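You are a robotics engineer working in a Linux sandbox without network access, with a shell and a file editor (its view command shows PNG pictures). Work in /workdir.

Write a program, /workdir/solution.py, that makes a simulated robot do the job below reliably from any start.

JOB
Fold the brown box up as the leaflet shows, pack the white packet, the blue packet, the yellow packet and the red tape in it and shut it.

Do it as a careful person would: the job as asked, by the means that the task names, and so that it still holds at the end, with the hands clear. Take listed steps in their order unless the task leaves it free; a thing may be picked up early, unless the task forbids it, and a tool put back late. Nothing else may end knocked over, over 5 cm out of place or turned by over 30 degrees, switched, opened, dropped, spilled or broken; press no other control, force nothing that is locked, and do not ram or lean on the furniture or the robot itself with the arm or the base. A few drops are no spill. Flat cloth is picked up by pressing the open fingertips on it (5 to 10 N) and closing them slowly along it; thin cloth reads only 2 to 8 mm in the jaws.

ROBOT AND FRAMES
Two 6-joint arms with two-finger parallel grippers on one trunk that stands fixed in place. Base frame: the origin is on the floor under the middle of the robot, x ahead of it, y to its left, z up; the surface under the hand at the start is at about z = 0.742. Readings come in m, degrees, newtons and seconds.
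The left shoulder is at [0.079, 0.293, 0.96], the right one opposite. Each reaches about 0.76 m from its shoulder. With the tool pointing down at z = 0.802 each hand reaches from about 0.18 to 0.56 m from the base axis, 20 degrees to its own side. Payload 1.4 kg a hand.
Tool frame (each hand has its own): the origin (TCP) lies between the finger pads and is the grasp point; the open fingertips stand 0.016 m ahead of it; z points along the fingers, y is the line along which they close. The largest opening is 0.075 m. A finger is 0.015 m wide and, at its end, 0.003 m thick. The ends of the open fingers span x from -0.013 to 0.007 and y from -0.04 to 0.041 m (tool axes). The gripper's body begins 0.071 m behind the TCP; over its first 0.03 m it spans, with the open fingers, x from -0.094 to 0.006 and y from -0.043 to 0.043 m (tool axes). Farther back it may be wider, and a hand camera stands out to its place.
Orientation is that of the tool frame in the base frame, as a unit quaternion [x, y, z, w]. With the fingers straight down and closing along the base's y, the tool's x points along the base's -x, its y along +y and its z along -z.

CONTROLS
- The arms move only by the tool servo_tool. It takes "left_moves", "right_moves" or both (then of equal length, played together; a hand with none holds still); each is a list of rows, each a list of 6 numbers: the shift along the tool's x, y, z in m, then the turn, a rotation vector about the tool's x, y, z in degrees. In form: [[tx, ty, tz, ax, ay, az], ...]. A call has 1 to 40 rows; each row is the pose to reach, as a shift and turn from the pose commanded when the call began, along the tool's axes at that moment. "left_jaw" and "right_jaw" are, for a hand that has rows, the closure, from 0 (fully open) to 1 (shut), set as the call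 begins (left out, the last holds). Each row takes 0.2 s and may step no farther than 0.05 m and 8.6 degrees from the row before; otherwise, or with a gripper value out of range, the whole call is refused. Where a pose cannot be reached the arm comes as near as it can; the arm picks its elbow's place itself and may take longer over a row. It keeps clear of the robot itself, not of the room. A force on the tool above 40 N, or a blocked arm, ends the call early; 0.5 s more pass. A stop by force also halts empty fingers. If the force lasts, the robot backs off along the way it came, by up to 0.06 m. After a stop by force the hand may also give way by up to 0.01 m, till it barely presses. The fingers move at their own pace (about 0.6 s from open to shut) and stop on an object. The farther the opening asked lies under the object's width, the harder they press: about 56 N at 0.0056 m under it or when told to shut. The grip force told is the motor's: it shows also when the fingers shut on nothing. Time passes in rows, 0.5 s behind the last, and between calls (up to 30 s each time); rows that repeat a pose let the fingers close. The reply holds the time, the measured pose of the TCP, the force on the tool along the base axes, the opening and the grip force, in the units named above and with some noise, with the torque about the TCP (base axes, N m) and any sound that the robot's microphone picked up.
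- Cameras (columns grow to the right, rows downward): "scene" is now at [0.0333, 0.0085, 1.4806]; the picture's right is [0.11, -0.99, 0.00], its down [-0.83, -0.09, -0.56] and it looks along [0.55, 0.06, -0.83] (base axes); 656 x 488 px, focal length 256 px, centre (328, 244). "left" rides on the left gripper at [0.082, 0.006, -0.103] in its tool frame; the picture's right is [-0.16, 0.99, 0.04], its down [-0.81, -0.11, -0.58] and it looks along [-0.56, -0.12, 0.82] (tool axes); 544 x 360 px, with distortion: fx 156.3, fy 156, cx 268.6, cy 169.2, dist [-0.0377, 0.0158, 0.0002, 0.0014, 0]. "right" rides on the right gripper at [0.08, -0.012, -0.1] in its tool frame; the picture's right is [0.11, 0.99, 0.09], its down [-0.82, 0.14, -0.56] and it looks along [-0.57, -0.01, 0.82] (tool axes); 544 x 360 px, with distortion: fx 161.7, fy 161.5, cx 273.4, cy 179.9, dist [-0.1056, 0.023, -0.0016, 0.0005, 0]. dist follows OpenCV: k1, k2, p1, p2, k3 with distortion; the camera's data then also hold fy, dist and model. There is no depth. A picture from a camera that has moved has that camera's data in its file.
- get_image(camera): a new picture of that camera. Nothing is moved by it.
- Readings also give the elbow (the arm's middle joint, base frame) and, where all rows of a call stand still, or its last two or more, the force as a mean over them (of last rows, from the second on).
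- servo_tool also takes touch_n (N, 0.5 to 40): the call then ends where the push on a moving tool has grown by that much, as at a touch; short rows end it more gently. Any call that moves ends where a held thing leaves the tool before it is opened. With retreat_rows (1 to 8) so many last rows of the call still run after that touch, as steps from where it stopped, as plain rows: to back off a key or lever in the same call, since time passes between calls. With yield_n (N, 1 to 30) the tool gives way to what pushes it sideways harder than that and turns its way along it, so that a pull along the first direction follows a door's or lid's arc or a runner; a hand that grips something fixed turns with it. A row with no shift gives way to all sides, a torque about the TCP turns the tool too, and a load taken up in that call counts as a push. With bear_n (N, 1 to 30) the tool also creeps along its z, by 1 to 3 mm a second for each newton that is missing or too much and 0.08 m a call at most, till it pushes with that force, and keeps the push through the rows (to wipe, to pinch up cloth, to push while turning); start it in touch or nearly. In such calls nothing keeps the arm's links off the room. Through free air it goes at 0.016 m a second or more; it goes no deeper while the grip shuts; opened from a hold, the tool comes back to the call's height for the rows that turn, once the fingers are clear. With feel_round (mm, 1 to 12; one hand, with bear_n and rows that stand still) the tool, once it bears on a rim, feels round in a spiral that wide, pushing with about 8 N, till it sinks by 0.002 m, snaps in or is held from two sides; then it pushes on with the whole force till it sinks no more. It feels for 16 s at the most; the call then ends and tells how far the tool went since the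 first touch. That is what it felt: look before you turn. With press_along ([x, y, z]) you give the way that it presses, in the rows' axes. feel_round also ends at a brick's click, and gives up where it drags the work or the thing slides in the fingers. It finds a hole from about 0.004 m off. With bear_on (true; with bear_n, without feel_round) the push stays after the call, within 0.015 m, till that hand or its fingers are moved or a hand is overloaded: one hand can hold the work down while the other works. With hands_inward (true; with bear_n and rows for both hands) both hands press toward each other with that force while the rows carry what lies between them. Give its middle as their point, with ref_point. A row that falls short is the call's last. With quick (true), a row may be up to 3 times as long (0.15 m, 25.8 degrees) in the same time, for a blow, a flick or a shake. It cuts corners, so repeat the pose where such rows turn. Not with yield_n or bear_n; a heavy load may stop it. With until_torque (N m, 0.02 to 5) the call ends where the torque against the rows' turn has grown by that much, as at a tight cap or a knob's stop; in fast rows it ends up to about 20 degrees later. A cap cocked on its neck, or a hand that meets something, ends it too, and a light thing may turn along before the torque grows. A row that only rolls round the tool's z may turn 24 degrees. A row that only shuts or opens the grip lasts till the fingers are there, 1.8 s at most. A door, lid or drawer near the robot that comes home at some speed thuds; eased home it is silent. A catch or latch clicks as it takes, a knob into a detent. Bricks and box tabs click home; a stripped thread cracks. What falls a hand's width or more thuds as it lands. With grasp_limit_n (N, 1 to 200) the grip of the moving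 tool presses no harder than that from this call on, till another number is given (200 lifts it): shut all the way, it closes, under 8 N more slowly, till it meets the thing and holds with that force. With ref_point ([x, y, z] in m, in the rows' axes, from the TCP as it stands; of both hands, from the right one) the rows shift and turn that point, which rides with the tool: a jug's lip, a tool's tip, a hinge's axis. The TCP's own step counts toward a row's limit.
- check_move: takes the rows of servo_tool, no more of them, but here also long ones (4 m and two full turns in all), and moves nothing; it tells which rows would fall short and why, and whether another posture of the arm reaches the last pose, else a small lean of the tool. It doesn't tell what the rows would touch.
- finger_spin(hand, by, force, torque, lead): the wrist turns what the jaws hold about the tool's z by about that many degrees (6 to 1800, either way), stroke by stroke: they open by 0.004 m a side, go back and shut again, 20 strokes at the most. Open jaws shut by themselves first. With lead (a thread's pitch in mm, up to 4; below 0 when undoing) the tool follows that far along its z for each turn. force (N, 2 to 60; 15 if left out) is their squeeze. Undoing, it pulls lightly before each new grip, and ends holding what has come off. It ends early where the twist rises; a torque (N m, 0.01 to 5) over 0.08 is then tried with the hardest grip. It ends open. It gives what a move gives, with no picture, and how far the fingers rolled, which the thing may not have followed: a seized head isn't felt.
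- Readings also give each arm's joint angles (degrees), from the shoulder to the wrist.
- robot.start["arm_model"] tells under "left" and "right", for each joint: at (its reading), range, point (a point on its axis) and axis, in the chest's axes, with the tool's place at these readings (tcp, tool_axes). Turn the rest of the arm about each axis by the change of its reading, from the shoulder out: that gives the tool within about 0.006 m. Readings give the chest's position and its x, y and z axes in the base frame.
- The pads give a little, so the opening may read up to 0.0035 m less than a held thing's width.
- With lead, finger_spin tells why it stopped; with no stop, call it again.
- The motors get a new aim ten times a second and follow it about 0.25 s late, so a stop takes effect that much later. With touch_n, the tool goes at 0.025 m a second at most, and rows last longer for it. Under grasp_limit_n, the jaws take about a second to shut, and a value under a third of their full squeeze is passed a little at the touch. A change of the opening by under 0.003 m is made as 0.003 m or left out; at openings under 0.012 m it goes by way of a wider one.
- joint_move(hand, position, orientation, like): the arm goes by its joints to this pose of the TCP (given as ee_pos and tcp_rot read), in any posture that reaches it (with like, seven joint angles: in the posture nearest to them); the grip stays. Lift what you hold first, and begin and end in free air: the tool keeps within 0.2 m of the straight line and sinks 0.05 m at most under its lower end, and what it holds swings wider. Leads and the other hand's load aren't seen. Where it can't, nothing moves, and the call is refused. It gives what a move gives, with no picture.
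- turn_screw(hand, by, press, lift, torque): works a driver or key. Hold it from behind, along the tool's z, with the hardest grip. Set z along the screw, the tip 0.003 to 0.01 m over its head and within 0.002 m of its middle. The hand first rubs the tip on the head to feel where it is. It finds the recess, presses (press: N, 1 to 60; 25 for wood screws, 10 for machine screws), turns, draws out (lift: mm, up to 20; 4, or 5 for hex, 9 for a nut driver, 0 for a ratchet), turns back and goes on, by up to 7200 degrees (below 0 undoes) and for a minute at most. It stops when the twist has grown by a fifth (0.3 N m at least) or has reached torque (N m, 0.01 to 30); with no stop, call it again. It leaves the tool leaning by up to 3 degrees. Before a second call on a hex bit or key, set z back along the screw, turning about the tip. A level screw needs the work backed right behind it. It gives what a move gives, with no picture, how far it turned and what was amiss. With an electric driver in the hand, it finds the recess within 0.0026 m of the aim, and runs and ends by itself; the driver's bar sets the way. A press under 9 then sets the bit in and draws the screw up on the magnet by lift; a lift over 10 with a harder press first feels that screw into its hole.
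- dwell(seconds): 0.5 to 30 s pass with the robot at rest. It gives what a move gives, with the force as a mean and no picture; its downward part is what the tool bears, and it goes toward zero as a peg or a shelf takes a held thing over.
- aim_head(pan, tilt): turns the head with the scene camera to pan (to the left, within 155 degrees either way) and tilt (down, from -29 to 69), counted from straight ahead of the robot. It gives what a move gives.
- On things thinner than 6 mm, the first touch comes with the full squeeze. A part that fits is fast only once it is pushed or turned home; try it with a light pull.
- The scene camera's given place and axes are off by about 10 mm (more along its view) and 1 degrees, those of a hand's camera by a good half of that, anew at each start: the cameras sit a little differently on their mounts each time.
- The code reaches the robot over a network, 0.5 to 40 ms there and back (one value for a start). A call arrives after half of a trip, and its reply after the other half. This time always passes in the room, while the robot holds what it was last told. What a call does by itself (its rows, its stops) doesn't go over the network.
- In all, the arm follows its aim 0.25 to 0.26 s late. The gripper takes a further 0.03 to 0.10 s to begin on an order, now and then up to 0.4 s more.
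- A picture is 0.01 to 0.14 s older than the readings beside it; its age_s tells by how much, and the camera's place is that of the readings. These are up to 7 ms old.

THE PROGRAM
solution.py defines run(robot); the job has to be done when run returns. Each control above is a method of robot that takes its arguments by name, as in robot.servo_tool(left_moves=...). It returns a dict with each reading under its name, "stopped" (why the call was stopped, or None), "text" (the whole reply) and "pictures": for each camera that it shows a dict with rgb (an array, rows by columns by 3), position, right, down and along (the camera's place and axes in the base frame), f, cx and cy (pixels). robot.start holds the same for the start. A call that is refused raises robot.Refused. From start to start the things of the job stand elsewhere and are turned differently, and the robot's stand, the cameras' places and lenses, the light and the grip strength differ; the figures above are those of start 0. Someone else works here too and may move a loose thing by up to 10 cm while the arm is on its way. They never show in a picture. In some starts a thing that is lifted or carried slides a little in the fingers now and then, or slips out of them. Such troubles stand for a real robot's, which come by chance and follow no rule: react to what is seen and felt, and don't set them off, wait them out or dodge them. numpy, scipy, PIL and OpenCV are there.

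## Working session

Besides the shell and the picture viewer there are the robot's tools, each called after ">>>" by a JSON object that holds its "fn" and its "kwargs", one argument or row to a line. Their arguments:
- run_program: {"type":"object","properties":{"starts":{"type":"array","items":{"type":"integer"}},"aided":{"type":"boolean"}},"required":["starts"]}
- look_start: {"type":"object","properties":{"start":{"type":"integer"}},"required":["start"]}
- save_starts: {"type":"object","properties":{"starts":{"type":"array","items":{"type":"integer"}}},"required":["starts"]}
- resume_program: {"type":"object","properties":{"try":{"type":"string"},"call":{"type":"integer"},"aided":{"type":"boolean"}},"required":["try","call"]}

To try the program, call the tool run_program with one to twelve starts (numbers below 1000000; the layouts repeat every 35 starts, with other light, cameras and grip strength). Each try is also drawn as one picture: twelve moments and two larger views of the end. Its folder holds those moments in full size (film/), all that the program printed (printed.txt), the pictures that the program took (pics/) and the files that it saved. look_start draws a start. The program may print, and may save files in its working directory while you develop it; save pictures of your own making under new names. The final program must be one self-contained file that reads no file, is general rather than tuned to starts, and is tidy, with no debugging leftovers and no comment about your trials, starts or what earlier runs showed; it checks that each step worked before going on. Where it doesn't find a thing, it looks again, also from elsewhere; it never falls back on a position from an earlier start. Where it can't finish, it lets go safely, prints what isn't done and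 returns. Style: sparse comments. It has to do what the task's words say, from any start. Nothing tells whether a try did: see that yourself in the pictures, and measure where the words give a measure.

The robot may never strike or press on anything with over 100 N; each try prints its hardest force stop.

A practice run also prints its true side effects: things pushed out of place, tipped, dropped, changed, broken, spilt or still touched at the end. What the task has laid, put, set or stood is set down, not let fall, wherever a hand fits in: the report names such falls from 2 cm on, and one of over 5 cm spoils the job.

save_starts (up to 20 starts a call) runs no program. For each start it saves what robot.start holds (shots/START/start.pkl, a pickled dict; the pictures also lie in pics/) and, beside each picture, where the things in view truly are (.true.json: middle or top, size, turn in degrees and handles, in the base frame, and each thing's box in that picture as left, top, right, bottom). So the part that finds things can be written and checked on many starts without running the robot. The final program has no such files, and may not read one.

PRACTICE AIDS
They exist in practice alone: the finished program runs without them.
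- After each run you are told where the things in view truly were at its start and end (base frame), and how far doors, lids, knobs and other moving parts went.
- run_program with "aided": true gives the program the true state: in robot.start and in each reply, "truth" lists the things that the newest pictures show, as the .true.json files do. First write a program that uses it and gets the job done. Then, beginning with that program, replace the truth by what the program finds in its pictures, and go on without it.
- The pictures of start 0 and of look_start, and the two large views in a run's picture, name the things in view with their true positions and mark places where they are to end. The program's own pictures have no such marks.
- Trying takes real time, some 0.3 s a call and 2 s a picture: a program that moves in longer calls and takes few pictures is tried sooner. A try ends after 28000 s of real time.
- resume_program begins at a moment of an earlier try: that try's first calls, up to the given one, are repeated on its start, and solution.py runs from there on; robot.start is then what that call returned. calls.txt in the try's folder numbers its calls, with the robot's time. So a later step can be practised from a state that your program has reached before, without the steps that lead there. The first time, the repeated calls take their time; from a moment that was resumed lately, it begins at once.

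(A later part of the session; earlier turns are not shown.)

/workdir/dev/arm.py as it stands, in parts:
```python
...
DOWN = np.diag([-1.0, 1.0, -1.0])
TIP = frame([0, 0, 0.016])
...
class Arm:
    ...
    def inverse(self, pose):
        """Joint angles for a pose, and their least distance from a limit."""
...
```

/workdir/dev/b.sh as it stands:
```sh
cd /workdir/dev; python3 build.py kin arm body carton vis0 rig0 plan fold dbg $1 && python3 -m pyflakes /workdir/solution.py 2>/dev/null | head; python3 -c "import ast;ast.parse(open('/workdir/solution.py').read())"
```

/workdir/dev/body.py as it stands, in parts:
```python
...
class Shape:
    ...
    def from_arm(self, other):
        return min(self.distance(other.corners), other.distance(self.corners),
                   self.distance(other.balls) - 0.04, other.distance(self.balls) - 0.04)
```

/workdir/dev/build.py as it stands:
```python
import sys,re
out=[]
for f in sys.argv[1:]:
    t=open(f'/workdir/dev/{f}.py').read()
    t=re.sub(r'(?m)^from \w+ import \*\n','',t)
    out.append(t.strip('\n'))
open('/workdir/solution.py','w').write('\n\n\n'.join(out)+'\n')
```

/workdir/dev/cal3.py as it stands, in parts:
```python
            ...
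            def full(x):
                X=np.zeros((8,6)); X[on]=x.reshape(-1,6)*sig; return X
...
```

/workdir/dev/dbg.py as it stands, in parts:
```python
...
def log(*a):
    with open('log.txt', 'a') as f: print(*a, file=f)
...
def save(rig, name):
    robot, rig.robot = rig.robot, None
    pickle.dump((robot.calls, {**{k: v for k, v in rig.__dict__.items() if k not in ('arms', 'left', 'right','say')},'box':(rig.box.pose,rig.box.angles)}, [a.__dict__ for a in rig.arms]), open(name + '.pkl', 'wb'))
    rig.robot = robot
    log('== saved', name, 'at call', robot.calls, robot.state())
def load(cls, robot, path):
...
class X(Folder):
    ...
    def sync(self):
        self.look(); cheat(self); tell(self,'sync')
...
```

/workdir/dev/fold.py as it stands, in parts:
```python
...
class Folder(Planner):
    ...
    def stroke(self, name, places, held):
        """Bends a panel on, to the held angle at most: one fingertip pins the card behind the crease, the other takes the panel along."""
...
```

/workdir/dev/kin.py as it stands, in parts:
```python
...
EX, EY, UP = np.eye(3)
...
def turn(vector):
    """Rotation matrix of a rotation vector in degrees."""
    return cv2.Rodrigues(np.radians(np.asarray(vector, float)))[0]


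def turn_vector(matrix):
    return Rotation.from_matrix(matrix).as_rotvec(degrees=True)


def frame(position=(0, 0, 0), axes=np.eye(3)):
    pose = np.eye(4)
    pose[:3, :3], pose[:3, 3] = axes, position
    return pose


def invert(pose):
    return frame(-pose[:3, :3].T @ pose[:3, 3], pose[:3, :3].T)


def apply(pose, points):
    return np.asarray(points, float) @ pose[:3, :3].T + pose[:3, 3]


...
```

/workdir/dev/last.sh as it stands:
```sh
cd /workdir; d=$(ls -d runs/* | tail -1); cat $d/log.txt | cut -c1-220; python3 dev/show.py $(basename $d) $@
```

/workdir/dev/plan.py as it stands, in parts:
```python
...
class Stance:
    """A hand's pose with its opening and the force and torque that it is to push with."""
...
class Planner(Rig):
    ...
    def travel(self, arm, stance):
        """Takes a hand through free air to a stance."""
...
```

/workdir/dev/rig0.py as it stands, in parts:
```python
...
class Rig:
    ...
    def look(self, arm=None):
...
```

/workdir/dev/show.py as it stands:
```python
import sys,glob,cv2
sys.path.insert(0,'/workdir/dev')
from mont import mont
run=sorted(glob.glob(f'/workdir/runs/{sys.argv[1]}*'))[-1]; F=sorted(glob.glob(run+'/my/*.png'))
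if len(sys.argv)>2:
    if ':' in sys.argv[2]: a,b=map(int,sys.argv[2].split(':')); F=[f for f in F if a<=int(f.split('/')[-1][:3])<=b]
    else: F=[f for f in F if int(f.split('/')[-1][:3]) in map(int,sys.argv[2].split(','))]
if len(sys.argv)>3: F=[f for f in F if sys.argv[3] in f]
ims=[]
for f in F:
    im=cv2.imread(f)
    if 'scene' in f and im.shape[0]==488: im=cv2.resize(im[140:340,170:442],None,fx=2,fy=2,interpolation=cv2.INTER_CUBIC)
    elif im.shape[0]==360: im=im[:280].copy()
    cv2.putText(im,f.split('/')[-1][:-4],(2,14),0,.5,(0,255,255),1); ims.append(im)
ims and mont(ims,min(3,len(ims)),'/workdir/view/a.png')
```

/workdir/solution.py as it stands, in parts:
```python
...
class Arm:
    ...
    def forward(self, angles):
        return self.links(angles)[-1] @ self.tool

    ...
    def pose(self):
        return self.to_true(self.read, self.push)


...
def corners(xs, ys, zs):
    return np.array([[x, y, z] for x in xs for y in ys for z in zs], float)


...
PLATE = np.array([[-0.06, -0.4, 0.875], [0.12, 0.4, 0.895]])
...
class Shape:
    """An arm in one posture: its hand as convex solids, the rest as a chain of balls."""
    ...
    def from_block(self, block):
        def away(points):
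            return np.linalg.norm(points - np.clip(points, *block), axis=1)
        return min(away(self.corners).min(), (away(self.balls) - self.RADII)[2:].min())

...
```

```bash
cd /workdir; bash dev/last.sh
```

```text
475 sync: | box368,-79,750/176/0 LBe=83 LFe=90 Ls=89 RBe=85 RFe=90 Rs=89 fw=90 in=106 top=73
477 sync: |
  choose {'plate': 1} -0.57 ('right', [('lean', 0), ('roll', 30), ('bank', 0), ('x', 0)])
[[  20.3   97.9    0. ]
 [  97.9  -20.3    0. ]
 [   0.     0.  -100. ]]
483 ridge 3: r 0.8,-93.8,55.4 e1,-2,0 F-2,-3,6 | in=104 top=75
484 ridge 8: r 1.5,-93.9,55.1 e1,-2,0 F-0,0,9 | in=103 top=76
485 ridge 12: r 1.0,-93.6,54.6 e1,-2,-0 F1,0,11 | in=100 top=79
  # 486 servo_tool  ['heard: click, click']
486 ridge 16: r 0.7,-94.2,54.3 e1,-2,-1 F-1,-0,18 | in=99 top=80
487 ridge 20: r 1.1,-94.2,54.2 e1,-2,-1 F-1,-2,21 |
488 ridge 24: r 1.2,-94.4,54.0 e1,-2,-1 F1,1,23 | in=98 top=81
489 ridge 28: r 1.9,-93.1,52.4 e2,-1,-3 F-1,1,26 | in=91 top=89
490 ridge 32: r 3.0,-92.5,49.2 e3,-1,-6 F-0,1,30 | top=90
491 ridge 32: r 2.9,-92.5,49.2 e3,-1,-6 F0,1,30 |
492 ridge 3: r 1.3,-92.5,54.1 e1,-1,-1 F0,2,2 | box368,-80,750/176/0 fw=89 top=89
493 up: r 0.7,-91.6,85.5 e1,0,1 F-3,-6,-0 |
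494 wait: |
495 wait: |
496 wait: |
497 wait: |
499 sync: |
== saved e at call 499 box368,-80,750/176/0 LBe=83 Ls=89 RBe=85 RFe=90 Rs=89 bw=-0 fw=89 in=91 top=89
```

```bash
cd /workdir
cat > dev/x3.py <<'E'
from dbg import *
def run(robot):
    rig = self = load(X, robot, '056_start21/e'); rig.quiet=('tilt','press','pinch','back')
    for name in ('right wing','left wing','flap'):
        for k in range(6):
            if self.box.angles[name]>92: break
            self.stroke(name,(0,-15,15,-30,30),168); self.sync()
    self.look(self.right); save(rig,'f')
E
bash dev/b.sh x3
```

```text
(no output)
```

>>> {"fn": "resume_program", "kwargs": {
  "try": "056_start21",
  "call": 499,
  "aided": true
}}

```text
start 21: the program ran to its end; ended at 997 s after 5 calls; force stops 0; side effects: kit box lid is still touched; picture: runs/057_start21/film.png
truly, at the start (base frame, m): brown box middle [0.386, -0.063, 0.75], turned 173.0 degrees; white packet middle [0.472, 0.172, 0.759], turned 78.0 degrees; brown box inside top [0.386, -0.065, 0.751], turned 173.0 degrees; blue packet middle [0.594, 0.135, 0.759], turned 65.0 degrees; yellow packet middle [0.4, 0.222, 0.758], turned -19.0 degrees; red tape middle [0.324, 0.18, 0.758], turned 21.0 degrees; brown box right side middle [0.27, -0.05, 0.75], turned to 0.0 degrees (shut 90.0, open 0.0); brown box right back ear middle [0.256, -0.171, 0.75], turned to 0.0 degrees (shut 90.0, open 0.0); brown box inner wall middle [0.407, 0.115, 0.75], turned to 0.0 degrees (shut 90.0, open 0.0); brown box wall top middle [0.404, 0.087, 0.75], turned to -0.0 degrees (shut 90.0, open 0.0); brown box right front ear middle [0.284, 0.072, 0.75], turned to -0.0 degrees (shut 90.0, open 0.0); brown box back wall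 middle [0.373, -0.185, 0.75], turned to -0.0 degrees (shut 90.0, open 0.0); brown box front wall middle [0.4, 0.058, 0.75], turned to -0.0 degrees (shut 90.0, open 0.0); small buffing wheel middle [0.301, 0.381, 0.755], turned -74.0 degrees; knurled nut middle [0.372, 0.382, 0.756], turned 108.0 degrees; large buffing wheel middle [0.226, 0.389, 0.755], turned -97.0 degrees
truly, at the end (base frame, m): brown box middle [0.368, -0.08, 0.75], turned 176.0 degrees; white packet middle [0.472, 0.172, 0.759], turned 78.0 degrees; brown box inside top [0.368, -0.081, 0.751], turned 176.0 degrees; blue packet middle [0.594, 0.135, 0.759], turned 65.0 degrees; yellow packet middle [0.374, 0.273, 0.758], turned -19.0 degrees; red tape middle [0.324, 0.18, 0.758], turned 21.0 degrees; brown box right lid wing middle [0.246, -0.315, 0.75], turned to 0.0 degrees (shut 90.0, open 0.0); brown box lid middle [0.353, -0.318, 0.75], turned to 0.0 degrees (shut 90.0, open 0.0); brown box lid flap middle [0.345, -0.43, 0.75], turned to 0.0 degrees (shut 90.0, open 0.0); brown box right back ear middle [0.299, -0.171, 0.776], turned to 85.1 degrees (shut 90.0, open 0.0); brown box back wall middle [0.36, -0.202, 0.75], turned to -0.0 degrees (shut 90.0, open 0.0); brown box left lid wing middle [0.459, -0.329, 0.75], turned to 0.1 degrees (shut 90.0, open 0.0); brown box left back ear middle [0.425, -0.18, 0.776], turned to 83.2 degrees (shut 90.0, open 0.0); brown box right side middle [0.277, -0.073, 0.776], turned to 89.3 degrees (shut 90.0, open 0.0); polishing case middle [0.211, 0.621, 0.785], turned -91.0 degrees; large buffing wheel middle [0.226, 0.389, 0.755], turned -97.0 degrees
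truly, parts that move: brown box right side turns from 90 (shut) to 0 (open) degrees: 0 at the start, 0 to 89.3 on the way, 89.3 at the end; brown box right back ear turns from 90 (shut) to 0 (open) degrees: 0 at the start, 0 to 85.1 on the way, 85.1 at the end; brown box inner wall turns from 90 (shut) to 0 (open) degrees: 0 at the start, 0 to 105.8 on the way, 90.6 at the end; brown box wall top turns from 90 (shut) to 0 (open) degrees: -0 at the start, -0 to 90 on the way, 88.6 at the end; brown box right front ear turns from 90 (shut) to 0 (open) degrees: -0 at the start, -0 to 90.3 on the way, 89.6 at the end; brown box back wall turns from 90 (shut) to 0 (open) degrees: -0 at the start, -0 to -0 on the way, -0 at the end; brown box front wall turns from 90 (shut) to 0 (open) degrees: -0 at the start, -0 to 90.5 on the way, 89.4 at the end; brown box left front ear turns from 90 (shut) to 0 (open) degrees: 89.6 at the start, 89.6 to 90.3 on the way, 89.6 at the end
```

```bash
cd /workdir; bash dev/last.sh
```

```text
  choose {'table': 1, 'reach': 2} -1.00 ('right', [('along', 0), ('flip', 0), ('lean', 0), ('tilt', 22)])
  # 504 servo_tool  ["right hand out of reach, approached as far as the arm can: row 2 (row 2: the arm would meet the robot's body; short by 0.005 m and 1.0 degrees)"]
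```

```bash
cd /workdir; python3 - <<'E'
import pickle,numpy as np,sys
sys.path.insert(0,'dev')
np.set_printoptions(precision=3,suppress=True,linewidth=200)
from dbg import *
np.set_printoptions(precision=3,suppress=True,linewidth=200)
class R: start={}; Refused=None
rig=load(X,R,'056_start21/e'); a=rig.right
for c,n,q,r,f in pickle.load(open('runs/057_start21/track.pkl','rb')):
    print(c,n,q[-1],r,f, a.forward(q[-1])[:3,3])
for x in q:
    s=Shape(a,x,.075); print(x, s.from_block(PLATE), s.pose[:3,3], s.corners[-12:].min(0), s.corners[-12:].max(0))
d=pickle.load(open('runs/010_start21/checks.pkl','rb')); print(type(d),len(d),d[0] if isinstance(d,list) else list(d)[:3])
E
sed -n '/^def run/,$p' runs/010_start21/solution.py; python3 - <<'E'
import cv2,glob
f=sorted(glob.glob('/workdir/runs/057_start21/film/*'))[-1]
im=cv2.imread('/workdir/runs/057_start21/film.png'); print(im.shape)
cv2.imwrite('/workdir/view/a.png',im[-520:])
E
```

```text
500 right [  4.313  -6.119 158.046  20.889  88.912 -80.412] [  4.326  -6.068 157.743  21.655  88.849 -80.494] [ 0.9  0.7 -0.2] [ 0.248 -0.326  0.779]
501 right [  4.378   0.715 159.907  12.941  88.913 -80.347] [  4.108   0.17  160.026  13.134  88.818 -80.788] [-0.8 -0.1  0.7] [ 0.245 -0.326  0.757]
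502 right [  5.236   1.103 158.809  13.491  88.927 -79.429] [  5.325   0.728 159.128  13.449  88.979 -79.255] [-0.5  0.   0.6] [ 0.25  -0.323  0.758]
503 right [  4.387   0.784 159.624  12.94   88.888 -80.337] [  4.741   0.867 159.312  13.136  88.911 -79.836] [ 0.9 -0.3  0. ] [ 0.247 -0.326  0.757]
504 right [  4.337   5.82  163.386  16.257  81.412 -80.179] [  4.63    1.221 159.926  12.471  88.696 -79.937] [-2.7  1.6 13.9] [ 0.18  -0.307  0.734]
[  4.34    2.803 160.676  11.569  87.95  -80.359] 0.06289060860425931 [ 0.238 -0.324  0.749] [ 0.197 -0.431  0.846] [ 0.243 -0.328  0.899]
[  4.339   3.306 161.128  12.35   86.86  -80.329] 0.0578161259219263 [ 0.228 -0.321  0.745] [ 0.192 -0.43   0.842] [ 0.237 -0.327  0.895]
[  4.339   3.809 161.579  13.131  85.771 -80.299] 0.05284627340231538 [ 0.219 -0.318  0.742] [ 0.187 -0.43   0.838] [ 0.23  -0.326  0.892]
[  4.338   4.312 162.031  13.913  84.681 -80.269] 0.048016113087153235 [ 0.209 -0.315  0.74 ] [ 0.181 -0.429  0.834] [ 0.224 -0.325  0.89 ]
[  4.338   4.814 162.483  14.694  83.591 -80.239] 0.04337409854186876 [ 0.2   -0.312  0.738] [ 0.174 -0.428  0.83 ] [ 0.219 -0.325  0.887]
[  4.337   5.317 162.935  15.475  82.502 -80.209] 0.038988239434722606 [ 0.19  -0.309  0.736] [ 0.168 -0.428  0.825] [ 0.213 -0.324  0.885]
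[  4.337   5.82  163.386  16.257  81.412 -80.179] 0.03495456621536529 [ 0.18  -0.307  0.734] [ 0.161 -0.427  0.821] [ 0.208 -0.323  0.884]
[  4.337   5.82  163.386  16.257  81.412 -80.179] 0.03495456621536529 [ 0.18  -0.307  0.734] [ 0.161 -0.427  0.821] [ 0.208 -0.323  0.884]
<class 'list'> 80 ([array([[-0.47 ,  0.786,  0.402,  0.593],
       [ 0.847,  0.53 , -0.045, -0.197],
       [-0.248,  0.319, -0.915,  0.783],
       [ 0.   ,  0.   ,  0.   ,  1.   ]]), array([[-0.47 ,  0.786,  0.402,  0.59 ],
       [ 0.847,  0.53 , -0.045, -0.192],
       [-0.248,  0.319, -0.915,  0.783],
       [ 0.   ,  0.   ,  0.   ,  1.   ]]), array([[-0.47 ,  0.786,  0.402,  0.587],
       [ 0.847,  0.53 , -0.045, -0.187],
       [-0.248,  0.319, -0.915,  0.783],
       [ 0.   ,  0.   ,  0.   ,  1.   ]]), array([[-0.47 ,  0.786,  0.402,  0.583],
       [ 0.847,  0.53 , -0.045, -0.182],
       [-0.248,  0.319, -0.915,  0.783],
       [ 0.   ,  0.   ,  0.   ,  1.   ]]), array([[-0.47 ,  0.786,  0.402,  0.58 ],
       [ 0.847,  0.53 , -0.045, -0.177],
       [-0.248,  0.319, -0.915,  0.783],
       [ 0.   ,  0.   ,  0.   ,  1.   ]]), array([[-0.47 ,  0.786,  0.402,  0.576],
       [ 0.847,  0.53 , -0.045, -0.172],
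       [-0.248,  0.319, -0.915,  0.783],
       [ 0.   ,  0.   ,  0.   ,  1.   ]]), array([[-0.47 ,  0.786,  0.402,  0.573],
       [ 0.847,  0.53 , -0.045, -0.167],
       [-0.248,  0.319, -0.915,  0.783],
       [ 0.   ,  0.   ,  0.   ,  1.   ]]), array([[-0.47 ,  0.786,  0.402,  0.57 ],
       [ 0.847,  0.53 , -0.045, -0.162],
       [-0.248,  0.319, -0.915,  0.783],
       [ 0.   ,  0.   ,  0.   ,  1.   ]]), array([[-0.47 ,  0.786,  0.402,  0.566],
       [ 0.847,  0.53 , -0.045, -0.157],
       [-0.248,  0.319, -0.915,  0.783],
       [ 0.   ,  0.   ,  0.   ,  1.   ]]), array([[-0.47 ,  0.786,  0.402,  0.563],
       [ 0.847,  0.53 , -0.045, -0.152],
       [-0.248,  0.319, -0.915,  0.783],
       [ 0.   ,  0.   ,  0.   ,  1.   ]]), array([[-0.47 ,  0.786,  0.402,  0.56 ],
       [ 0.847,  0.53 , -0.045, -0.147],
       [-0.248,  0.319, -0.915,  0.783],
       [ 0.   ,  0.   ,  0.   ,  1.   ]]), array([[-0.47 ,  0.786,  0.402,  0.556],
       [ 0.847,  0.53 , -0.045, -0.142],
       [-0.248,  0.319, -0.915,  0.783],
       [ 0.   ,  0.   ,  0.   ,  1.   ]]), array([[-0.47 ,  0.786,  0.402,  0.553],
       [ 0.847,  0.53 , -0.045, -0.137],
       [-0.248,  0.319, -0.915,  0.783],
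       [ 0.   ,  0.   ,  0.   ,  1.   ]]), array([[-0.47 ,  0.786,  0.402,  0.55 ],
       [ 0.847,  0.53 , -0.045, -0.132],
       [-0.248,  0.319, -0.915,  0.783],
       [ 0.   ,  0.   ,  0.   ,  1.   ]]), array([[-0.47 ,  0.786,  0.402,  0.546],
       [ 0.847,  0.53 , -0.045, -0.127],
       [-0.248,  0.319, -0.915,  0.783],
       [ 0.   ,  0.   ,  0.   ,  1.   ]]), array([[-0.47 ,  0.786,  0.402,  0.543],
       [ 0.847,  0.53 , -0.045, -0.122],
       [-0.248,  0.319, -0.915,  0.783],
       [ 0.   ,  0.   ,  0.   ,  1.   ]]), array([[-0.47 ,  0.786,  0.402,  0.539],
       [ 0.847,  0.53 , -0.045, -0.117],
       [-0.248,  0.319, -0.915,  0.783],
       [ 0.   ,  0.   ,  0.   ,  1.   ]]), array([[-0.47 ,  0.786,  0.402,  0.536],
       [ 0.847,  0.53 , -0.045, -0.112],
       [-0.248,  0.319, -0.915,  0.783],
       [ 0.   ,  0.   ,  0.   ,  1.   ]]), array([[-0.47 ,  0.786,  0.402,  0.533],
       [ 0.847,  0.53 , -0.045, -0.107],
       [-0.248,  0.319, -0.915,  0.783],
       [ 0.   ,  0.   ,  0.   ,  1.   ]]), array([[-0.47 ,  0.786,  0.402,  0.529],
       [ 0.847,  0.53 , -0.045, -0.102],
       [-0.248,  0.319, -0.915,  0.783],
       [ 0.   ,  0.   ,  0.   ,  1.   ]]), array([[-0.47 ,  0.786,  0.402,  0.526],
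       [ 0.847,  0.53 , -0.045, -0.098],
       [-0.248,  0.319, -0.915,  0.783],
       [ 0.   ,  0.   ,  0.   ,  1.   ]]), array([[-0.47 ,  0.786,  0.402,  0.523],
       [ 0.847,  0.53 , -0.045, -0.093],
       [-0.248,  0.319, -0.915,  0.783],
       [ 0.   ,  0.   ,  0.   ,  1.   ]]), array([[-0.47 ,  0.786,  0.402,  0.519],
       [ 0.847,  0.53 , -0.045, -0.088],
       [-0.248,  0.319, -0.915,  0.783],
       [ 0.   ,  0.   ,  0.   ,  1.   ]]), array([[-0.47 ,  0.786,  0.402,  0.516],
       [ 0.847,  0.53 , -0.045, -0.083],
       [-0.248,  0.319, -0.915,  0.783],
       [ 0.   ,  0.   ,  0.   ,  1.   ]]), array([[-0.47 ,  0.786,  0.402,  0.513],
       [ 0.847,  0.53 , -0.045, -0.078],
       [-0.248,  0.319, -0.915,  0.783],
       [ 0.   ,  0.   ,  0.   ,  1.   ]]), array([[-0.47 ,  0.786,  0.402,  0.509],
       [ 0.847,  0.53 , -0.045, -0.073],
       [-0.248,  0.319, -0.915,  0.783],
       [ 0.   ,  0.   ,  0.   ,  1.   ]]), array([[-0.47 ,  0.786,  0.402,  0.506],
       [ 0.847,  0.53 , -0.045, -0.068],
       [-0.248,  0.319, -0.915,  0.783],
       [ 0.   ,  0.   ,  0.   ,  1.   ]]), array([[-0.47 ,  0.786,  0.402,  0.502],
       [ 0.847,  0.53 , -0.045, -0.063],
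       [-0.248,  0.319, -0.915,  0.783],
       [ 0.   ,  0.   ,  0.   ,  1.   ]]), array([[-0.47 ,  0.786,  0.402,  0.499],
       [ 0.847,  0.53 , -0.045, -0.058],
       [-0.248,  0.319, -0.915,  0.783],
       [ 0.   ,  0.   ,  0.   ,  1.   ]]), array([[-0.47 ,  0.786,  0.402,  0.496],
       [ 0.847,  0.53 , -0.045, -0.053],
       [-0.248,  0.319, -0.915,  0.783],
       [ 0.   ,  0.   ,  0.   ,  1.   ]]), array([[-0.47 ,  0.786,  0.402,  0.492],
       [ 0.847,  0.53 , -0.045, -0.048],
       [-0.248,  0.319, -0.915,  0.783],
       [ 0.   ,  0.   ,  0.   ,  1.   ]]), array([[-0.47 ,  0.786,  0.402,  0.489],
       [ 0.847,  0.53 , -0.045, -0.043],
       [-0.248,  0.319, -0.915,  0.783],
       [ 0.   ,  0.   ,  0.   ,  1.   ]]), array([[-0.47 ,  0.786,  0.402,  0.486],
       [ 0.847,  0.53 , -0.045, -0.038],
       [-0.248,  0.319, -0.915,  0.783],
       [ 0.   ,  0.   ,  0.   ,  1.   ]]), array([[-0.47 ,  0.786,  0.402,  0.482],
       [ 0.847,  0.53 , -0.045, -0.033],
       [-0.248,  0.319, -0.915,  0.783],
       [ 0.   ,  0.   ,  0.   ,  1.   ]]), array([[-0.47 ,  0.786,  0.402,  0.479],
       [ 0.847,  0.53 , -0.045, -0.028],
       [-0.248,  0.319, -0.915,  0.783],
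       [ 0.   ,  0.   ,  0.   ,  1.   ]]), array([[-0.47 ,  0.786,  0.402,  0.476],
       [ 0.847,  0.53 , -0.045, -0.023],
       [-0.248,  0.319, -0.915,  0.783],
       [ 0.   ,  0.   ,  0.   ,  1.   ]]), array([[-0.47 ,  0.786,  0.402,  0.472],
       [ 0.847,  0.53 , -0.045, -0.018],
       [-0.248,  0.319, -0.915,  0.783],
       [ 0.   ,  0.   ,  0.   ,  1.   ]]), array([[-0.47 ,  0.786,  0.402,  0.469],
       [ 0.847,  0.53 , -0.045, -0.013],
       [-0.248,  0.319, -0.915,  0.783],
       [ 0.   ,  0.   ,  0.   ,  1.   ]]), array([[-0.47 ,  0.786,  0.402,  0.465],
       [ 0.847,  0.53 , -0.045, -0.008],
       [-0.248,  0.319, -0.915,  0.783],
       [ 0.   ,  0.   ,  0.   ,  1.   ]]), array([[-0.47 ,  0.786,  0.402,  0.462],
       [ 0.847,  0.53 , -0.045, -0.003],
       [-0.248,  0.319, -0.915,  0.783],
       [ 0.   ,  0.   ,  0.   ,  1.   ]])], 'right hand would fall short: row 40 (row 40: the arm would meet the other arm; short by 0.005 m and 0.0 degrees; no clear posture reaches the last pose from here; it does with the tool turned by [12.0, 8.0, 5.0] degrees about the base axes)', array([[-0.996,  0.055,  0.072,  0.435],
       [ 0.015,  0.883, -0.469, -0.018],
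       [-0.09 , -0.466, -0.88 ,  0.728],
       [ 0.   ,  0.   ,  0.   ,  1.   ]]))
def run(robot):
    rig = load(Rig, robot, '007_start21/survey')
    L,R=rig.arms
    hold=lambda z: rig.at([10,-70,z],[-.15,.5,-.85],EX)
    rig.swing({L:hold(60)},{L:0}); rig.move({L:hold(8)}); rig.move({L:hold(-16)},speed=.04); tell(rig,'hold',L)
    rig.box=rig.box@frame([-.05,0.02,0]); rig.move({L:hold(-16)},speed=.04,wait=1); tell(rig,'drag',L)
    t=[t for t in rig.robot.truth if t['name']=='brown box'][0]
    rig.box=frame(np.array(t['centre'])+[-.0012,.0019,.0023],turn(UP*(t['yaw']+.2)))
    lean=12
    P=lambda x,z,l=lean: rig.at([x,30,z],[-sind(l),0,-cosd(l)],EY)
    rig.swing({R:P(152,60)},{R:0}); rig.move({R:P(152,8)}); save(rig,'pre'); rig.move({R:P(152,-3)},speed=.03,wait=1); tell(rig,'down',R)
    for x in (146,140,134):
        rig.move({R:P(x,-2)},speed=.03); tell(rig,'in',R)
    r=134-91.5
    for a in (10,20,35,50,65):
        rig.move({R:P(91.5+r*cosd(a),r*sind(a))},speed=.03); tell(rig,f'arc {a}',R,L)
        if a in(20,50): rig.look(R)
    for x in (96,80,66,55):
        rig.move({R:P(x,36 if x>60 else 30)},speed=.03); tell(rig,f'push',R)
        rig.look(R)
        rig.move({R:P(140,36)},speed=.05); tell(rig,f'back',R)
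    rig.note(rig.robot.dwell(seconds=10)); tell(rig,'wait',R); rig.look(R); rig.look()
    save(rig,'side')
    rig.swing({R:frame([.4,-.25,.9],DOWN)})
    rng=np.random.default_rng(0); out=[]
    def check(poses):
        steps = [TIP @ invert(R.aim) @ pose @ invert(TIP) for pose in poses]
        r=robot.check_move(right_moves=[[*map(float, s[:3, 3]), *map(float, turn_vector(s[:3, :3]))] for s in steps])
        out.append((poses,r['text'],L.aim))
    for mode in (0,1):
        n=0
        if mode: rig.move({L:hold(80)}); rig.swing({L:rig.parked(L)})
        while n<40:
            A=turn(UP*45)@turn(EY*rng.uniform(-60,10))@turn(EX*rng.uniform(-40,40))@turn(UP*rng.uniform(-110,110))@DOWN
            if mode:
                p=np.array([.38,rng.uniform(-.12,.1),rng.uniform(.76,.86)]); d=-EX*.006
            else:
                d=unit([rng.uniform(-.7,.7),1,0])*.006; p=L.aim[:3,3]+[rng.uniform(-.06,.06),0,rng.uniform(0,.06)]-d*36
            poses=[frame(p+d*k,A) for k in range(40)]
            poses=poses[:np.argmin([R.inverse(p)[1]>1 for p in poses]+[False])]
            if len(poses)<25: continue
            check(poses); n+=1
    pickle.dump(out,open('checks.pkl','wb'))
(1000, 1280, 3)
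```

View /workdir/view/a.png

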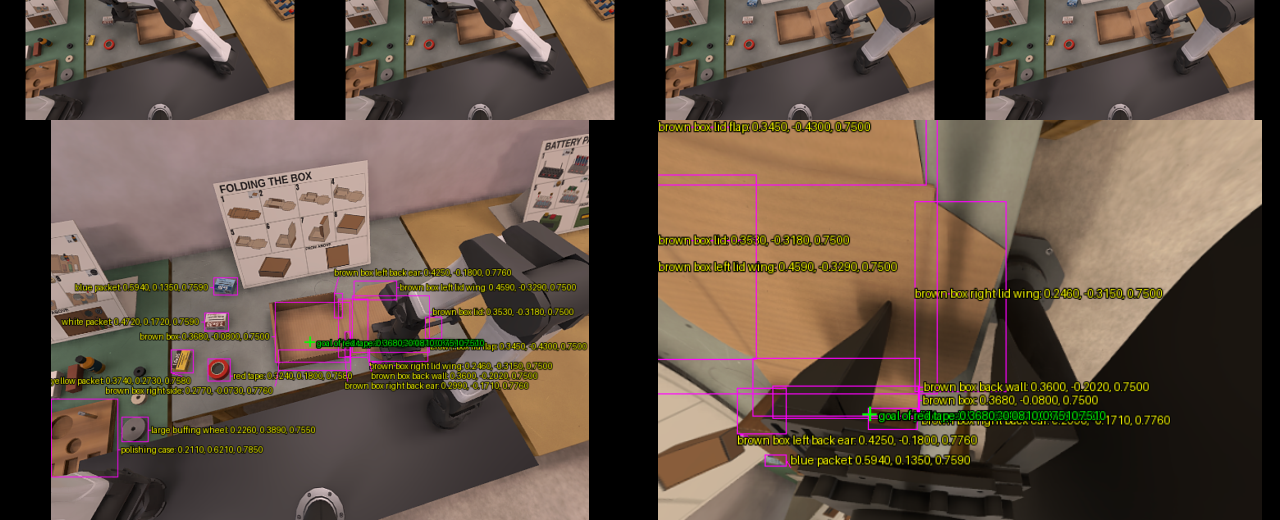

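```bash
cd /workdir; cat > dev/x4.py <<'E'
from dbg import *
def run(robot):
    rig = self = load(X, robot, '056_start21/e'); R=rig.right
    rig.travel(R,Stance(frame([.36,-.25,.86],DOWN),.075))
    rng=np.random.default_rng(0); out=[]
    q0=R.inverse(R.aim)[0]
    while len(out)<220:
        p=np.array([rng.uniform(.1,.24),rng.uniform(-.5,.15),rng.uniform(.68,.9)])
        h=np.degrees(np.arctan2(*(p-R.points[0])[1::-1]))
        A=turn(UP*h)@turn(EY*rng.uniform(-50,35))@turn(EX*rng.uniform(-45,45))@turn(UP*rng.uniform(-110,110))@DOWN
        q,m=R.inverse(frame(p,A)); q1,m1=R.inverse(frame(p+.17*EX,A))
        if min(m,m1)<1 or abs(q[5]-q1[5])>100: continue
        qs=np.vstack([np.linspace(q0,q1,5)[1:-1],np.linspace(q1,q,37)])
        steps=[TIP@invert(R.aim)@R.forward(x)@invert(TIP) for x in qs]
        r=robot.check_move(right_moves=[[*map(float, s[:3, 3]), *map(float, turn_vector(s[:3, :3]))] for s in steps])
        out.append((qs,r['text']))
    pickle.dump(out,open('checks.pkl','wb')); log(list(r))
E
bash dev/b.sh x4
```

```text
(no output)
```

>>> {"fn": "resume_program", "kwargs": {
  "try": "056_start21",
  "call": 499
}}

```text
start 21: the program ran to its end; ended at 998 s after 221 calls; force stops 0; side effects: none; picture: runs/058_start21/film.png
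truly, at the start (base frame, m): brown box middle [0.386, -0.063, 0.75], turned 173.0 degrees; white packet middle [0.472, 0.172, 0.759], turned 78.0 degrees; brown box inside top [0.386, -0.065, 0.751], turned 173.0 degrees; blue packet middle [0.594, 0.135, 0.759], turned 65.0 degrees; yellow packet middle [0.4, 0.222, 0.758], turned -19.0 degrees; red tape middle [0.324, 0.18, 0.758], turned 21.0 degrees; brown box right side middle [0.27, -0.05, 0.75], turned to 0.0 degrees (shut 90.0, open 0.0); brown box right back ear middle [0.256, -0.171, 0.75], turned to 0.0 degrees (shut 90.0, open 0.0); brown box inner wall middle [0.407, 0.115, 0.75], turned to 0.0 degrees (shut 90.0, open 0.0); brown box wall top middle [0.404, 0.087, 0.75], turned to -0.0 degrees (shut 90.0, open 0.0); brown box right front ear middle [0.284, 0.072, 0.75], turned to -0.0 degrees (shut 90.0, open 0.0); brown box back wall middle [0.373, -0.185, 0.75], turned to -0.0 degrees (shut 90.0, open 0.0); brown box front wall middle [0.4, 0.058, 0.75], turned to -0.0 degrees (shut 90.0, open 0.0); small buffing wheel middle [0.301, 0.381, 0.755], turned -74.0 degrees; knurled nut middle [0.372, 0.382, 0.756], turned 108.0 degrees; large buffing wheel middle [0.226, 0.389, 0.755], turned -97.0 degrees
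truly, at the end (base frame, m): brown box middle [0.368, -0.08, 0.75], turned 176.0 degrees; white packet middle [0.472, 0.172, 0.759], turned 78.0 degrees; brown box inside top [0.368, -0.081, 0.751], turned 176.0 degrees; blue packet middle [0.594, 0.135, 0.759], turned 65.0 degrees; yellow packet middle [0.374, 0.273, 0.758], turned -19.0 degrees; red tape middle [0.324, 0.18, 0.758], turned 21.0 degrees; brown box back wall middle [0.36, -0.202, 0.75], turned to -0.0 degrees (shut 90.0, open 0.0); brown box left back ear middle [0.425, -0.18, 0.776], turned to 83.2 degrees (shut 90.0, open 0.0); brown box right back ear middle [0.299, -0.171, 0.776], turned to 85.1 degrees (shut 90.0, open 0.0); brown box lid middle [0.353, -0.318, 0.75], turned to 0.0 degrees (shut 90.0, open 0.0); brown box left lid wing middle [0.459, -0.329, 0.75], turned to 0.1 degrees (shut 90.0, open 0.0); brown box right lid wing middle [0.246, -0.315, 0.75], turned to 0.0 degrees (shut 90.0, open 0.0); brown box left side middle [0.46, -0.086, 0.776], turned to 89.3 degrees (shut 90.0, open 0.0); brown box right side middle [0.277, -0.073, 0.776], turned to 89.3 degrees (shut 90.0, open 0.0); brown box lid flap middle [0.345, -0.43, 0.75], turned to 0.0 degrees (shut 90.0, open 0.0); polishing case middle [0.211, 0.621, 0.785], turned -91.0 degrees
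truly, parts that move: brown box right side turns from 90 (shut) to 0 (open) degrees: 0 at the start, 0 to 89.3 on the way, 89.3 at the end; brown box right back ear turns from 90 (shut) to 0 (open) degrees: 0 at the start, 0 to 85.1 on the way, 85.1 at the end; brown box inner wall turns from 90 (shut) to 0 (open) degrees: 0 at the start, 0 to 90.6 on the way, 90.6 at the end; brown box wall top turns from 90 (shut) to 0 (open) degrees: -0 at the start, -0 to 88.6 on the way, 88.6 at the end; brown box right front ear turns from 90 (shut) to 0 (open) degrees: -0 at the start, -0 to -0 on the way, -0 at the end; brown box back wall turns from 90 (shut) to 0 (open) degrees: -0 at the start, -0 to -0 on the way, -0 at the end; brown box front wall turns from 90 (shut) to 0 (open) degrees: -0 at the start, -0 to 89.4 on the way, 89.4 at the end; brown box left side turns from 90 (shut) to 0 (open) degrees: 89.3 at the start, 89.3 to 89.3 on the way, 89.3 at the end
```

```bash
cd /workdir; cat runs/058*/log.txt; cat > dev/t10.py <<'E'
import pickle,numpy as np,sys,re
sys.path.insert(0,'/workdir/dev')
from dbg import *
class R: start={}; Refused=None
rig=load(X,R,'056_start21/e'); a=rig.right
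rows=[]
for qs,text in pickle.load(open('/workdir/runs/058_start21/checks.pkl','rb')):
    m=re.search(r'\(rows? (\d+)[^:]*: ([^;]*)',text)
    if not m or 'body' not in m[2]: continue
    k=int(m[1])-1
    if k<5: continue
    q=(qs[k]+qs[k-1])/2; s=Shape(a,q,.075)
    away=lambda p: np.linalg.norm(p-np.clip(p,*PLATE),axis=1)
    c,b=away(s.corners),(away(s.balls)-s.RADII)[2:]
    base=np.linspace(a.points[0]-.06*UP,a.points[0]+.02*UP,5)
    rows.append((s.from_block(PLATE)*1000,c.min()*1000,c.argmin(),b.min()*1000,b.argmin()+2,cdist(base,s.corners).min()*1000,(cdist(base,s.balls)-s.RADII)[:,9:].min()*1000,*q))
rows=np.array(sorted(rows)); np.set_printoptions(precision=0)
print(len(rows),np.percentile(rows[:,0],[0,10,25,50,75,90,100])); print(rows[-45::1].round().astype(int))
v=[]
for poses,text,L in pickle.load(open('/workdir/runs/010_start21/checks.pkl','rb')):
    m=re.search(r'\(rows? (\d+)[^:]*: ([^;]*)',text)
    if m and 'other arm' in m[2] and int(m[1])>1: v.append(Shape(a,a.inverse(poses[int(m[1])-1])[0],0).from_arm(Shape(rig.left,rig.left.inverse(L)[0],0))*1000)
print(np.sort(v))
E
python3 dev/t10.py
```

```text
['stopped', 'text', 'right hand would fall short', 'pictures']
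147 [ 0.  1. 12. 36. 49. 67. 90.]
[[  47   47   59  103    2  157  176   17   24  150  -17   60   40]
 [  47   47   59   86    2  414  333   66   45   84   30  123   56]
 [  47   47   57   96    2  115  223  -32   34  134   26   34  -12]
 [  47   47   13  108    2  219  252   40   16  126   42   39  -86]
 [  48   48   59  109    2  148  203  -32   11  144    2   89  -21]
 [  48   48    3  104    2  139  228   29   23  128   45   50   16]
 [  48   48   22   79    2  293  338   60   51   78   57   67  -16]
 [  48   48   23   65   15  260  330   67   51   85   66  103  -21]
 [  49   49   47   71   15  151  185  -69   18  147   15   51  -61]
 [  49   78   63   49   13  102  155  -72   37  153  -15   56  -21]
 [  49   49   40   64   17  329  251   61   35  128  -19   67 -110]
 [  49  180   61   49   13  262  155  -43   53  149  -69   78   63]
 [  51   51   23   84   16  150  250   52   34  121   45   96  -22]
 [  52   52   57   94    2  107  216   -6   37  136   15  106   -6]
 [  53   53    6   99    2  289  294   48   31  110   37   47   55]
 [  55   55   23   94   16  210  253   53   28  128    1   63  -11]
 [  55   55   56   82    2  328  326   53   48   88   54   55   58]
 [  57   87   61   57   17  191  187   49   30  147   -2  124   73]
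 [  57   57   43   63   14  390  330   69   52   85   40   95  -95]
 [  58   58   35   81   16  171  190  -46    9  145   25   87   89]
 [  59   59    9   97   16  187  197   32   27  144    0   32  -52]
 [  59   59   59   98    2  125  222  -39   32  137   10   47  -10]
 [  59   59   55   94   14  143  182  -33   15  146   22   49  -67]
 [  60   60   23  100    2  148  192  -27   29  136   35   95  -75]
 [  60   60   38   98    2  138  224  -42   31  126   46   94   34]
 [  61   61   23   87   16  160  202  -71   24  137   32   50  -86]
 [  63   63   43   85    2  351  309   63   45  100   27   81  -69]
 [  63   63   57   80   17  113  123   33    2  163  -25  129    5]
 [  65   80   45   65   14  177  165  -65   19  152   -3   86   75]
 [  66   66   45   75   16  116  156  -27   17  153   13   91   57]
 [  68   68   43   73   13  272  202   49   32  143  -27   57  -90]
 [  68   68   57   69    2  150  180  -85   59  136   15   61   52]
 [  68   77   43   68   14  200  255   58   37  120   44  111  -51]
 [  69   69   57   91    2  208  271   43   39  119   36  124   56]
 [  70   70   59   90    2  263  234   43   41  133  -31   67   45]
 [  70   70   19   76    2  363  301   54   53  104   12   35  -77]
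 [  72   72   43   93    2  206  253   50   38  120   42   95  -74]
 [  73   82   59   73    2  123  228  -20   59  127   17   44   -2]
 [  75   75   19   75    2  245  301   52   54  100   58   79  -80]
 [  76   76   57   84    2  200  281   47   46  116   24  106   25]
 [  78   78   43   82    2  194  243   52   48  114   56  113  -78]
 [  81   81   45   83   14  137  179  -40   34  143   18   76   46]
 [  84   84   57   86    2  227  265   41   44  120   30  103   77]
 [  89   89   59   92    2  202  255   47   39  127    5  104   25]
 [  90   90   39   91   16  169  203  -56   31  137   26   72   73]]
[-31. -22. -22. -18. -17. -16. -11. -10.  -8.  -8.  -5.  -4.  -4.  -2.   1.   2.  11.  13.]
```

```bash
cd /workdir; cat > dev/t10.py <<'E'
import pickle,numpy as np,sys,re
sys.path.insert(0,'/workdir/dev')
from dbg import *
class R: start={}; Refused=None
rig=load(X,R,'056_start21/e'); a=rig.right
im=np.full((600,1300,3),255,np.uint8); n=0
for qs,text in pickle.load(open('/workdir/runs/058_start21/checks.pkl','rb')):
    m=re.search(r'short: rows? (\d+)',text)
    k=int(m[1])-1 if m else 40
    if n<6 and m: print(text[:260]); n+=1
    if k<5: continue
    for q in qs[max(k-2,0):k]:
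        s=Shape(a,q,.075)
        for p in s.corners:
            cv2.circle(im,(int(p[0]*1000),int((1.2-p[2])*1000)),1,(0,0,0))
            cv2.circle(im,(int(750-p[1]*1000),int((.6-p[0])*1000)),1,(0,0,0) if p[2]>.8 else (0,150,0))
cv2.rectangle(im,(0,305),(120,325),(0,0,255))
cv2.imwrite('/workdir/view/a.png',im)
E
python3 dev/t10.py
```

```text
right hand would fall short: row 34, 35, 36, 37, 38, 39, 40 (row 34: the arm would meet the robot's body; short by 0.003 m and 0.0 degrees; no clear posture reaches the last pose from here; it does with the tool turned by [-6.0, 14.0, 1.0] degrees about the ba
right hand would fall short: row 40 (row 40: the arm would meet the robot's body; short by 0.007 m and 0.0 degrees; no clear posture reaches the last pose from here; it does with the tool turned by [0.0, 13.0, -7.0] degrees about the base axes)
right hand would fall short: row 27, 28, 29, 30, 31, 32, 33, 34, 35, 36, 37, 38, 39, 40 (row 27: the arm would meet the robot's body; short by 0.005 m and 0.0 degrees; no clear posture reaches the last pose from here)
right hand would fall short: row 24, 25, 26, 27, 28, 29, 30, 31, 32, 33, 34, 35, 36, 37, 38, 39, 40 (row 24: the arm would meet the robot's body; short by 0.005 m and 0.0 degrees; no clear posture reaches the last pose from here)
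right hand would fall short: row 14, 15, 16, 17, 18, 19, 20, 21, 22, 23, 24, 25, 26, 27, 28, 29, 30, 31, 32, 33, 34, 35, 36, 37, 38, 39, 40 (row 14: the arm would meet the robot's body; short by 0.005 m and 0.0 degrees; no clear posture reaches the last pose f
right hand would fall short: row 13, 14, 15, 16, 17, 18, 19, 20, 21, 22, 23, 24, 25, 26, 27, 28, 29, 30, 31, 32, 33, 34, 35, 36, 37, 38, 39, 40 (row 13: the arm would meet the robot's body; short by 0.008 m and 0.0 degrees; no clear posture reaches the last po
```

View /workdir/view/a.png

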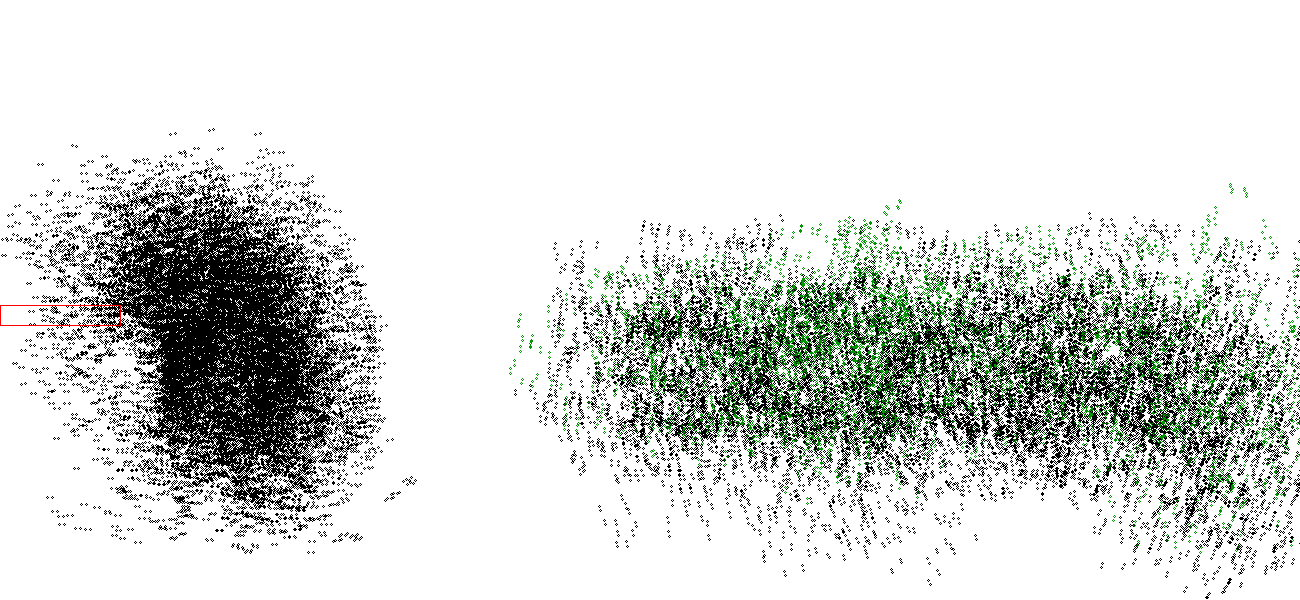

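```bash
cd /workdir; cat > dev/t10.py <<'E'
import pickle,numpy as np,sys,re
sys.path.insert(0,'/workdir/dev')
from dbg import *
class R: start={}; Refused=None
rig=load(X,R,'056_start21/e'); a=rig.right
D=[];free=[]
for qs,text in pickle.load(open('/workdir/runs/058_start21/checks.pkl','rb')):
    m=re.search(r'short: rows? (\d+)',text)
    k=int(m[1])-1 if m else 40
    if k<5: continue
    if m and 'body' in text: D.append((Shape(a,(qs[k]+qs[k-1])/2,.075),qs[k]))
    elif not m: free.append(Shape(a,qs[-1],.075))
print(len(D),len(free))
def dist(s,x,parts=False):
    B=np.array([[-.1,-x[3],x[1]],[x[0],x[3],x[2]]])
    def away(p):
        d=np.maximum(B[0]-p,p-B[1]); return np.linalg.norm(np.maximum(d,0),axis=1)+np.minimum(d.max(1),0)
    cam=apply(s.pose,[x[4:7]])
    v=[away(s.corners[:8]).min()-x[9],away(s.corners[8:-12]).min()-.008,away(cam)[0]-x[7],(away(s.balls)-s.RADII)[7:].min()-x[8]]
    return v if parts else min(v)
best=None
for z0 in (.6,.7,.76):
  for z1 in (.85,.88):
    x0=np.array([.15,z0,z1,.42,.085,0,-.12,.03,.01,.008])
    f=least_squares(lambda x:np.r_[[dist(s,x) for s,_ in D],(x-x0)*.03],x0,loss='soft_l1',f_scale=.004)
    if best is None or f.cost<best.cost: best=f
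print(best.x*1000); r=best.fun[:len(D)]*1000; print(np.sort(r).round())
for (s,q),e in zip(D,r):
    if e>9: print(round(e),q,s.pose[:3,3]*1000,np.array(dist(s,best.x,True))*1000)
print(np.sort([dist(s,best.x)*1000 for s in free])[:10])
print(np.array(dist(Shape(a,np.array([4.339,3.306,161.128,12.35,86.86,-80.329]),.075),best.x,True))*1000)
E
python3 dev/t10.py
```

```text
147 60
[ 152.   793.4  861.3  427.    83.3  -10.5 -131.6   28.3    6.5   10.1]
[-15. -15. -13. -12. -11.  -9.  -9.  -9.  -7.  -7.  -7.  -6.  -6.  -6.  -6.  -5.  -5.  -5.  -5.  -5.  -5.  -5.  -4.  -4.  -4.  -4.  -4.  -4.  -4.  -3.  -3.  -3.  -3.  -3.  -3.  -3.  -3.  -3.  -2.  -2.  -2.  -2.  -2.
  -2.  -2.  -2.  -2.  -2.  -2.  -2.  -1.  -1.  -1.  -1.  -1.  -1.  -1.  -1.  -1.  -1.  -1.  -1.  -1.  -1.  -1.  -1.  -1.  -1.  -1.  -1.  -1.  -1.  -0.  -0.   0.   0.   0.   0.   0.   1.   1.   1.   1.   1.   1.   1.
   1.   1.   1.   1.   1.   1.   1.   1.   1.   1.   2.   2.   2.   2.   2.   2.   2.   2.   2.   2.   2.   2.   2.   3.   3.   3.   3.   3.   3.   3.   3.   3.   3.   3.   4.   4.   4.   4.   4.   4.   4.   5.   5.
   5.   6.   6.   6.   7.   7.  10.  11.  12.  12.  15.  23.  28.  33.  40.  41.  46.  54.]
12 [ 55.9 -28.2 141.7  69.8 111.6  71.6] [ 150.  -219.3  892.9] [ 12.3  56.5  99.9 129. ]
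54 [-25.1 -52.3 152.8  40.   98.6  28.7] [ 237.9 -389.8  912.8] [ 54.2  66.3  70.6 142.2]
40 [-21.2 -34.5 154.9  24.7  85.3  -5.1] [ 274.3 -370.3  870. ] [ 96.2  78.2  39.8 123.1]
33 [ -1.3   5.9 144.6  38.5  49.7   1.2] [ 208.3 -184.7  836.3] [33.1 38.4 53.5 90.7]
41 [ -0.2   0.5 142.4  42.8  64.9   0.8] [ 213.3 -222.6  831.7] [ 41.2  46.8  65.1 103.4]
46 [ 19.1 -39.7 155.8  23.4  71.9  10.8] [ 255.2 -167.9  895.4] [ 83.3  89.9  46.3 130.5]
28 [-35.7 -30.  159.9  19.2  52.1   7.3] [ 282.7 -314.7  871.4] [103.8  47.2  27.8  95.7]
23 [-51.9 -23.7 143.7  40.9  89.7  15. ] [ 195.4 -449.7  875. ] [ 22.8  48.7  82.7 118. ]
15 [-71.3 -28.8 160.3  17.9  61.6   1.4] [ 208.1 -458.9  850.1] [40.9 23.8 14.7 75.1]
10 [-46.1   8.6 145.2  24.6  87.4  88.1] [ 257.7 -427.3  773.7] [ 64.3   9.7 128.2  45.7]
12 [-17.2 -18.5 140.6  74.6  86.8 -77.3] [ 140.9 -358.9  887.1] [ 11.7  59.1 123.7 118.5]
11 [-12.5 -11.9 146.3  49.2 131.1  40.4] [ 172.3 -425.3  862.7] [11.  45.5 46.4 98.5]
[-9.5 -5.9 -5.6 -5.5 -5.4 -5.1 -5.  -4.4 -4.1 -3.5]
[51.3 -0.2 44.8 33.6]
```

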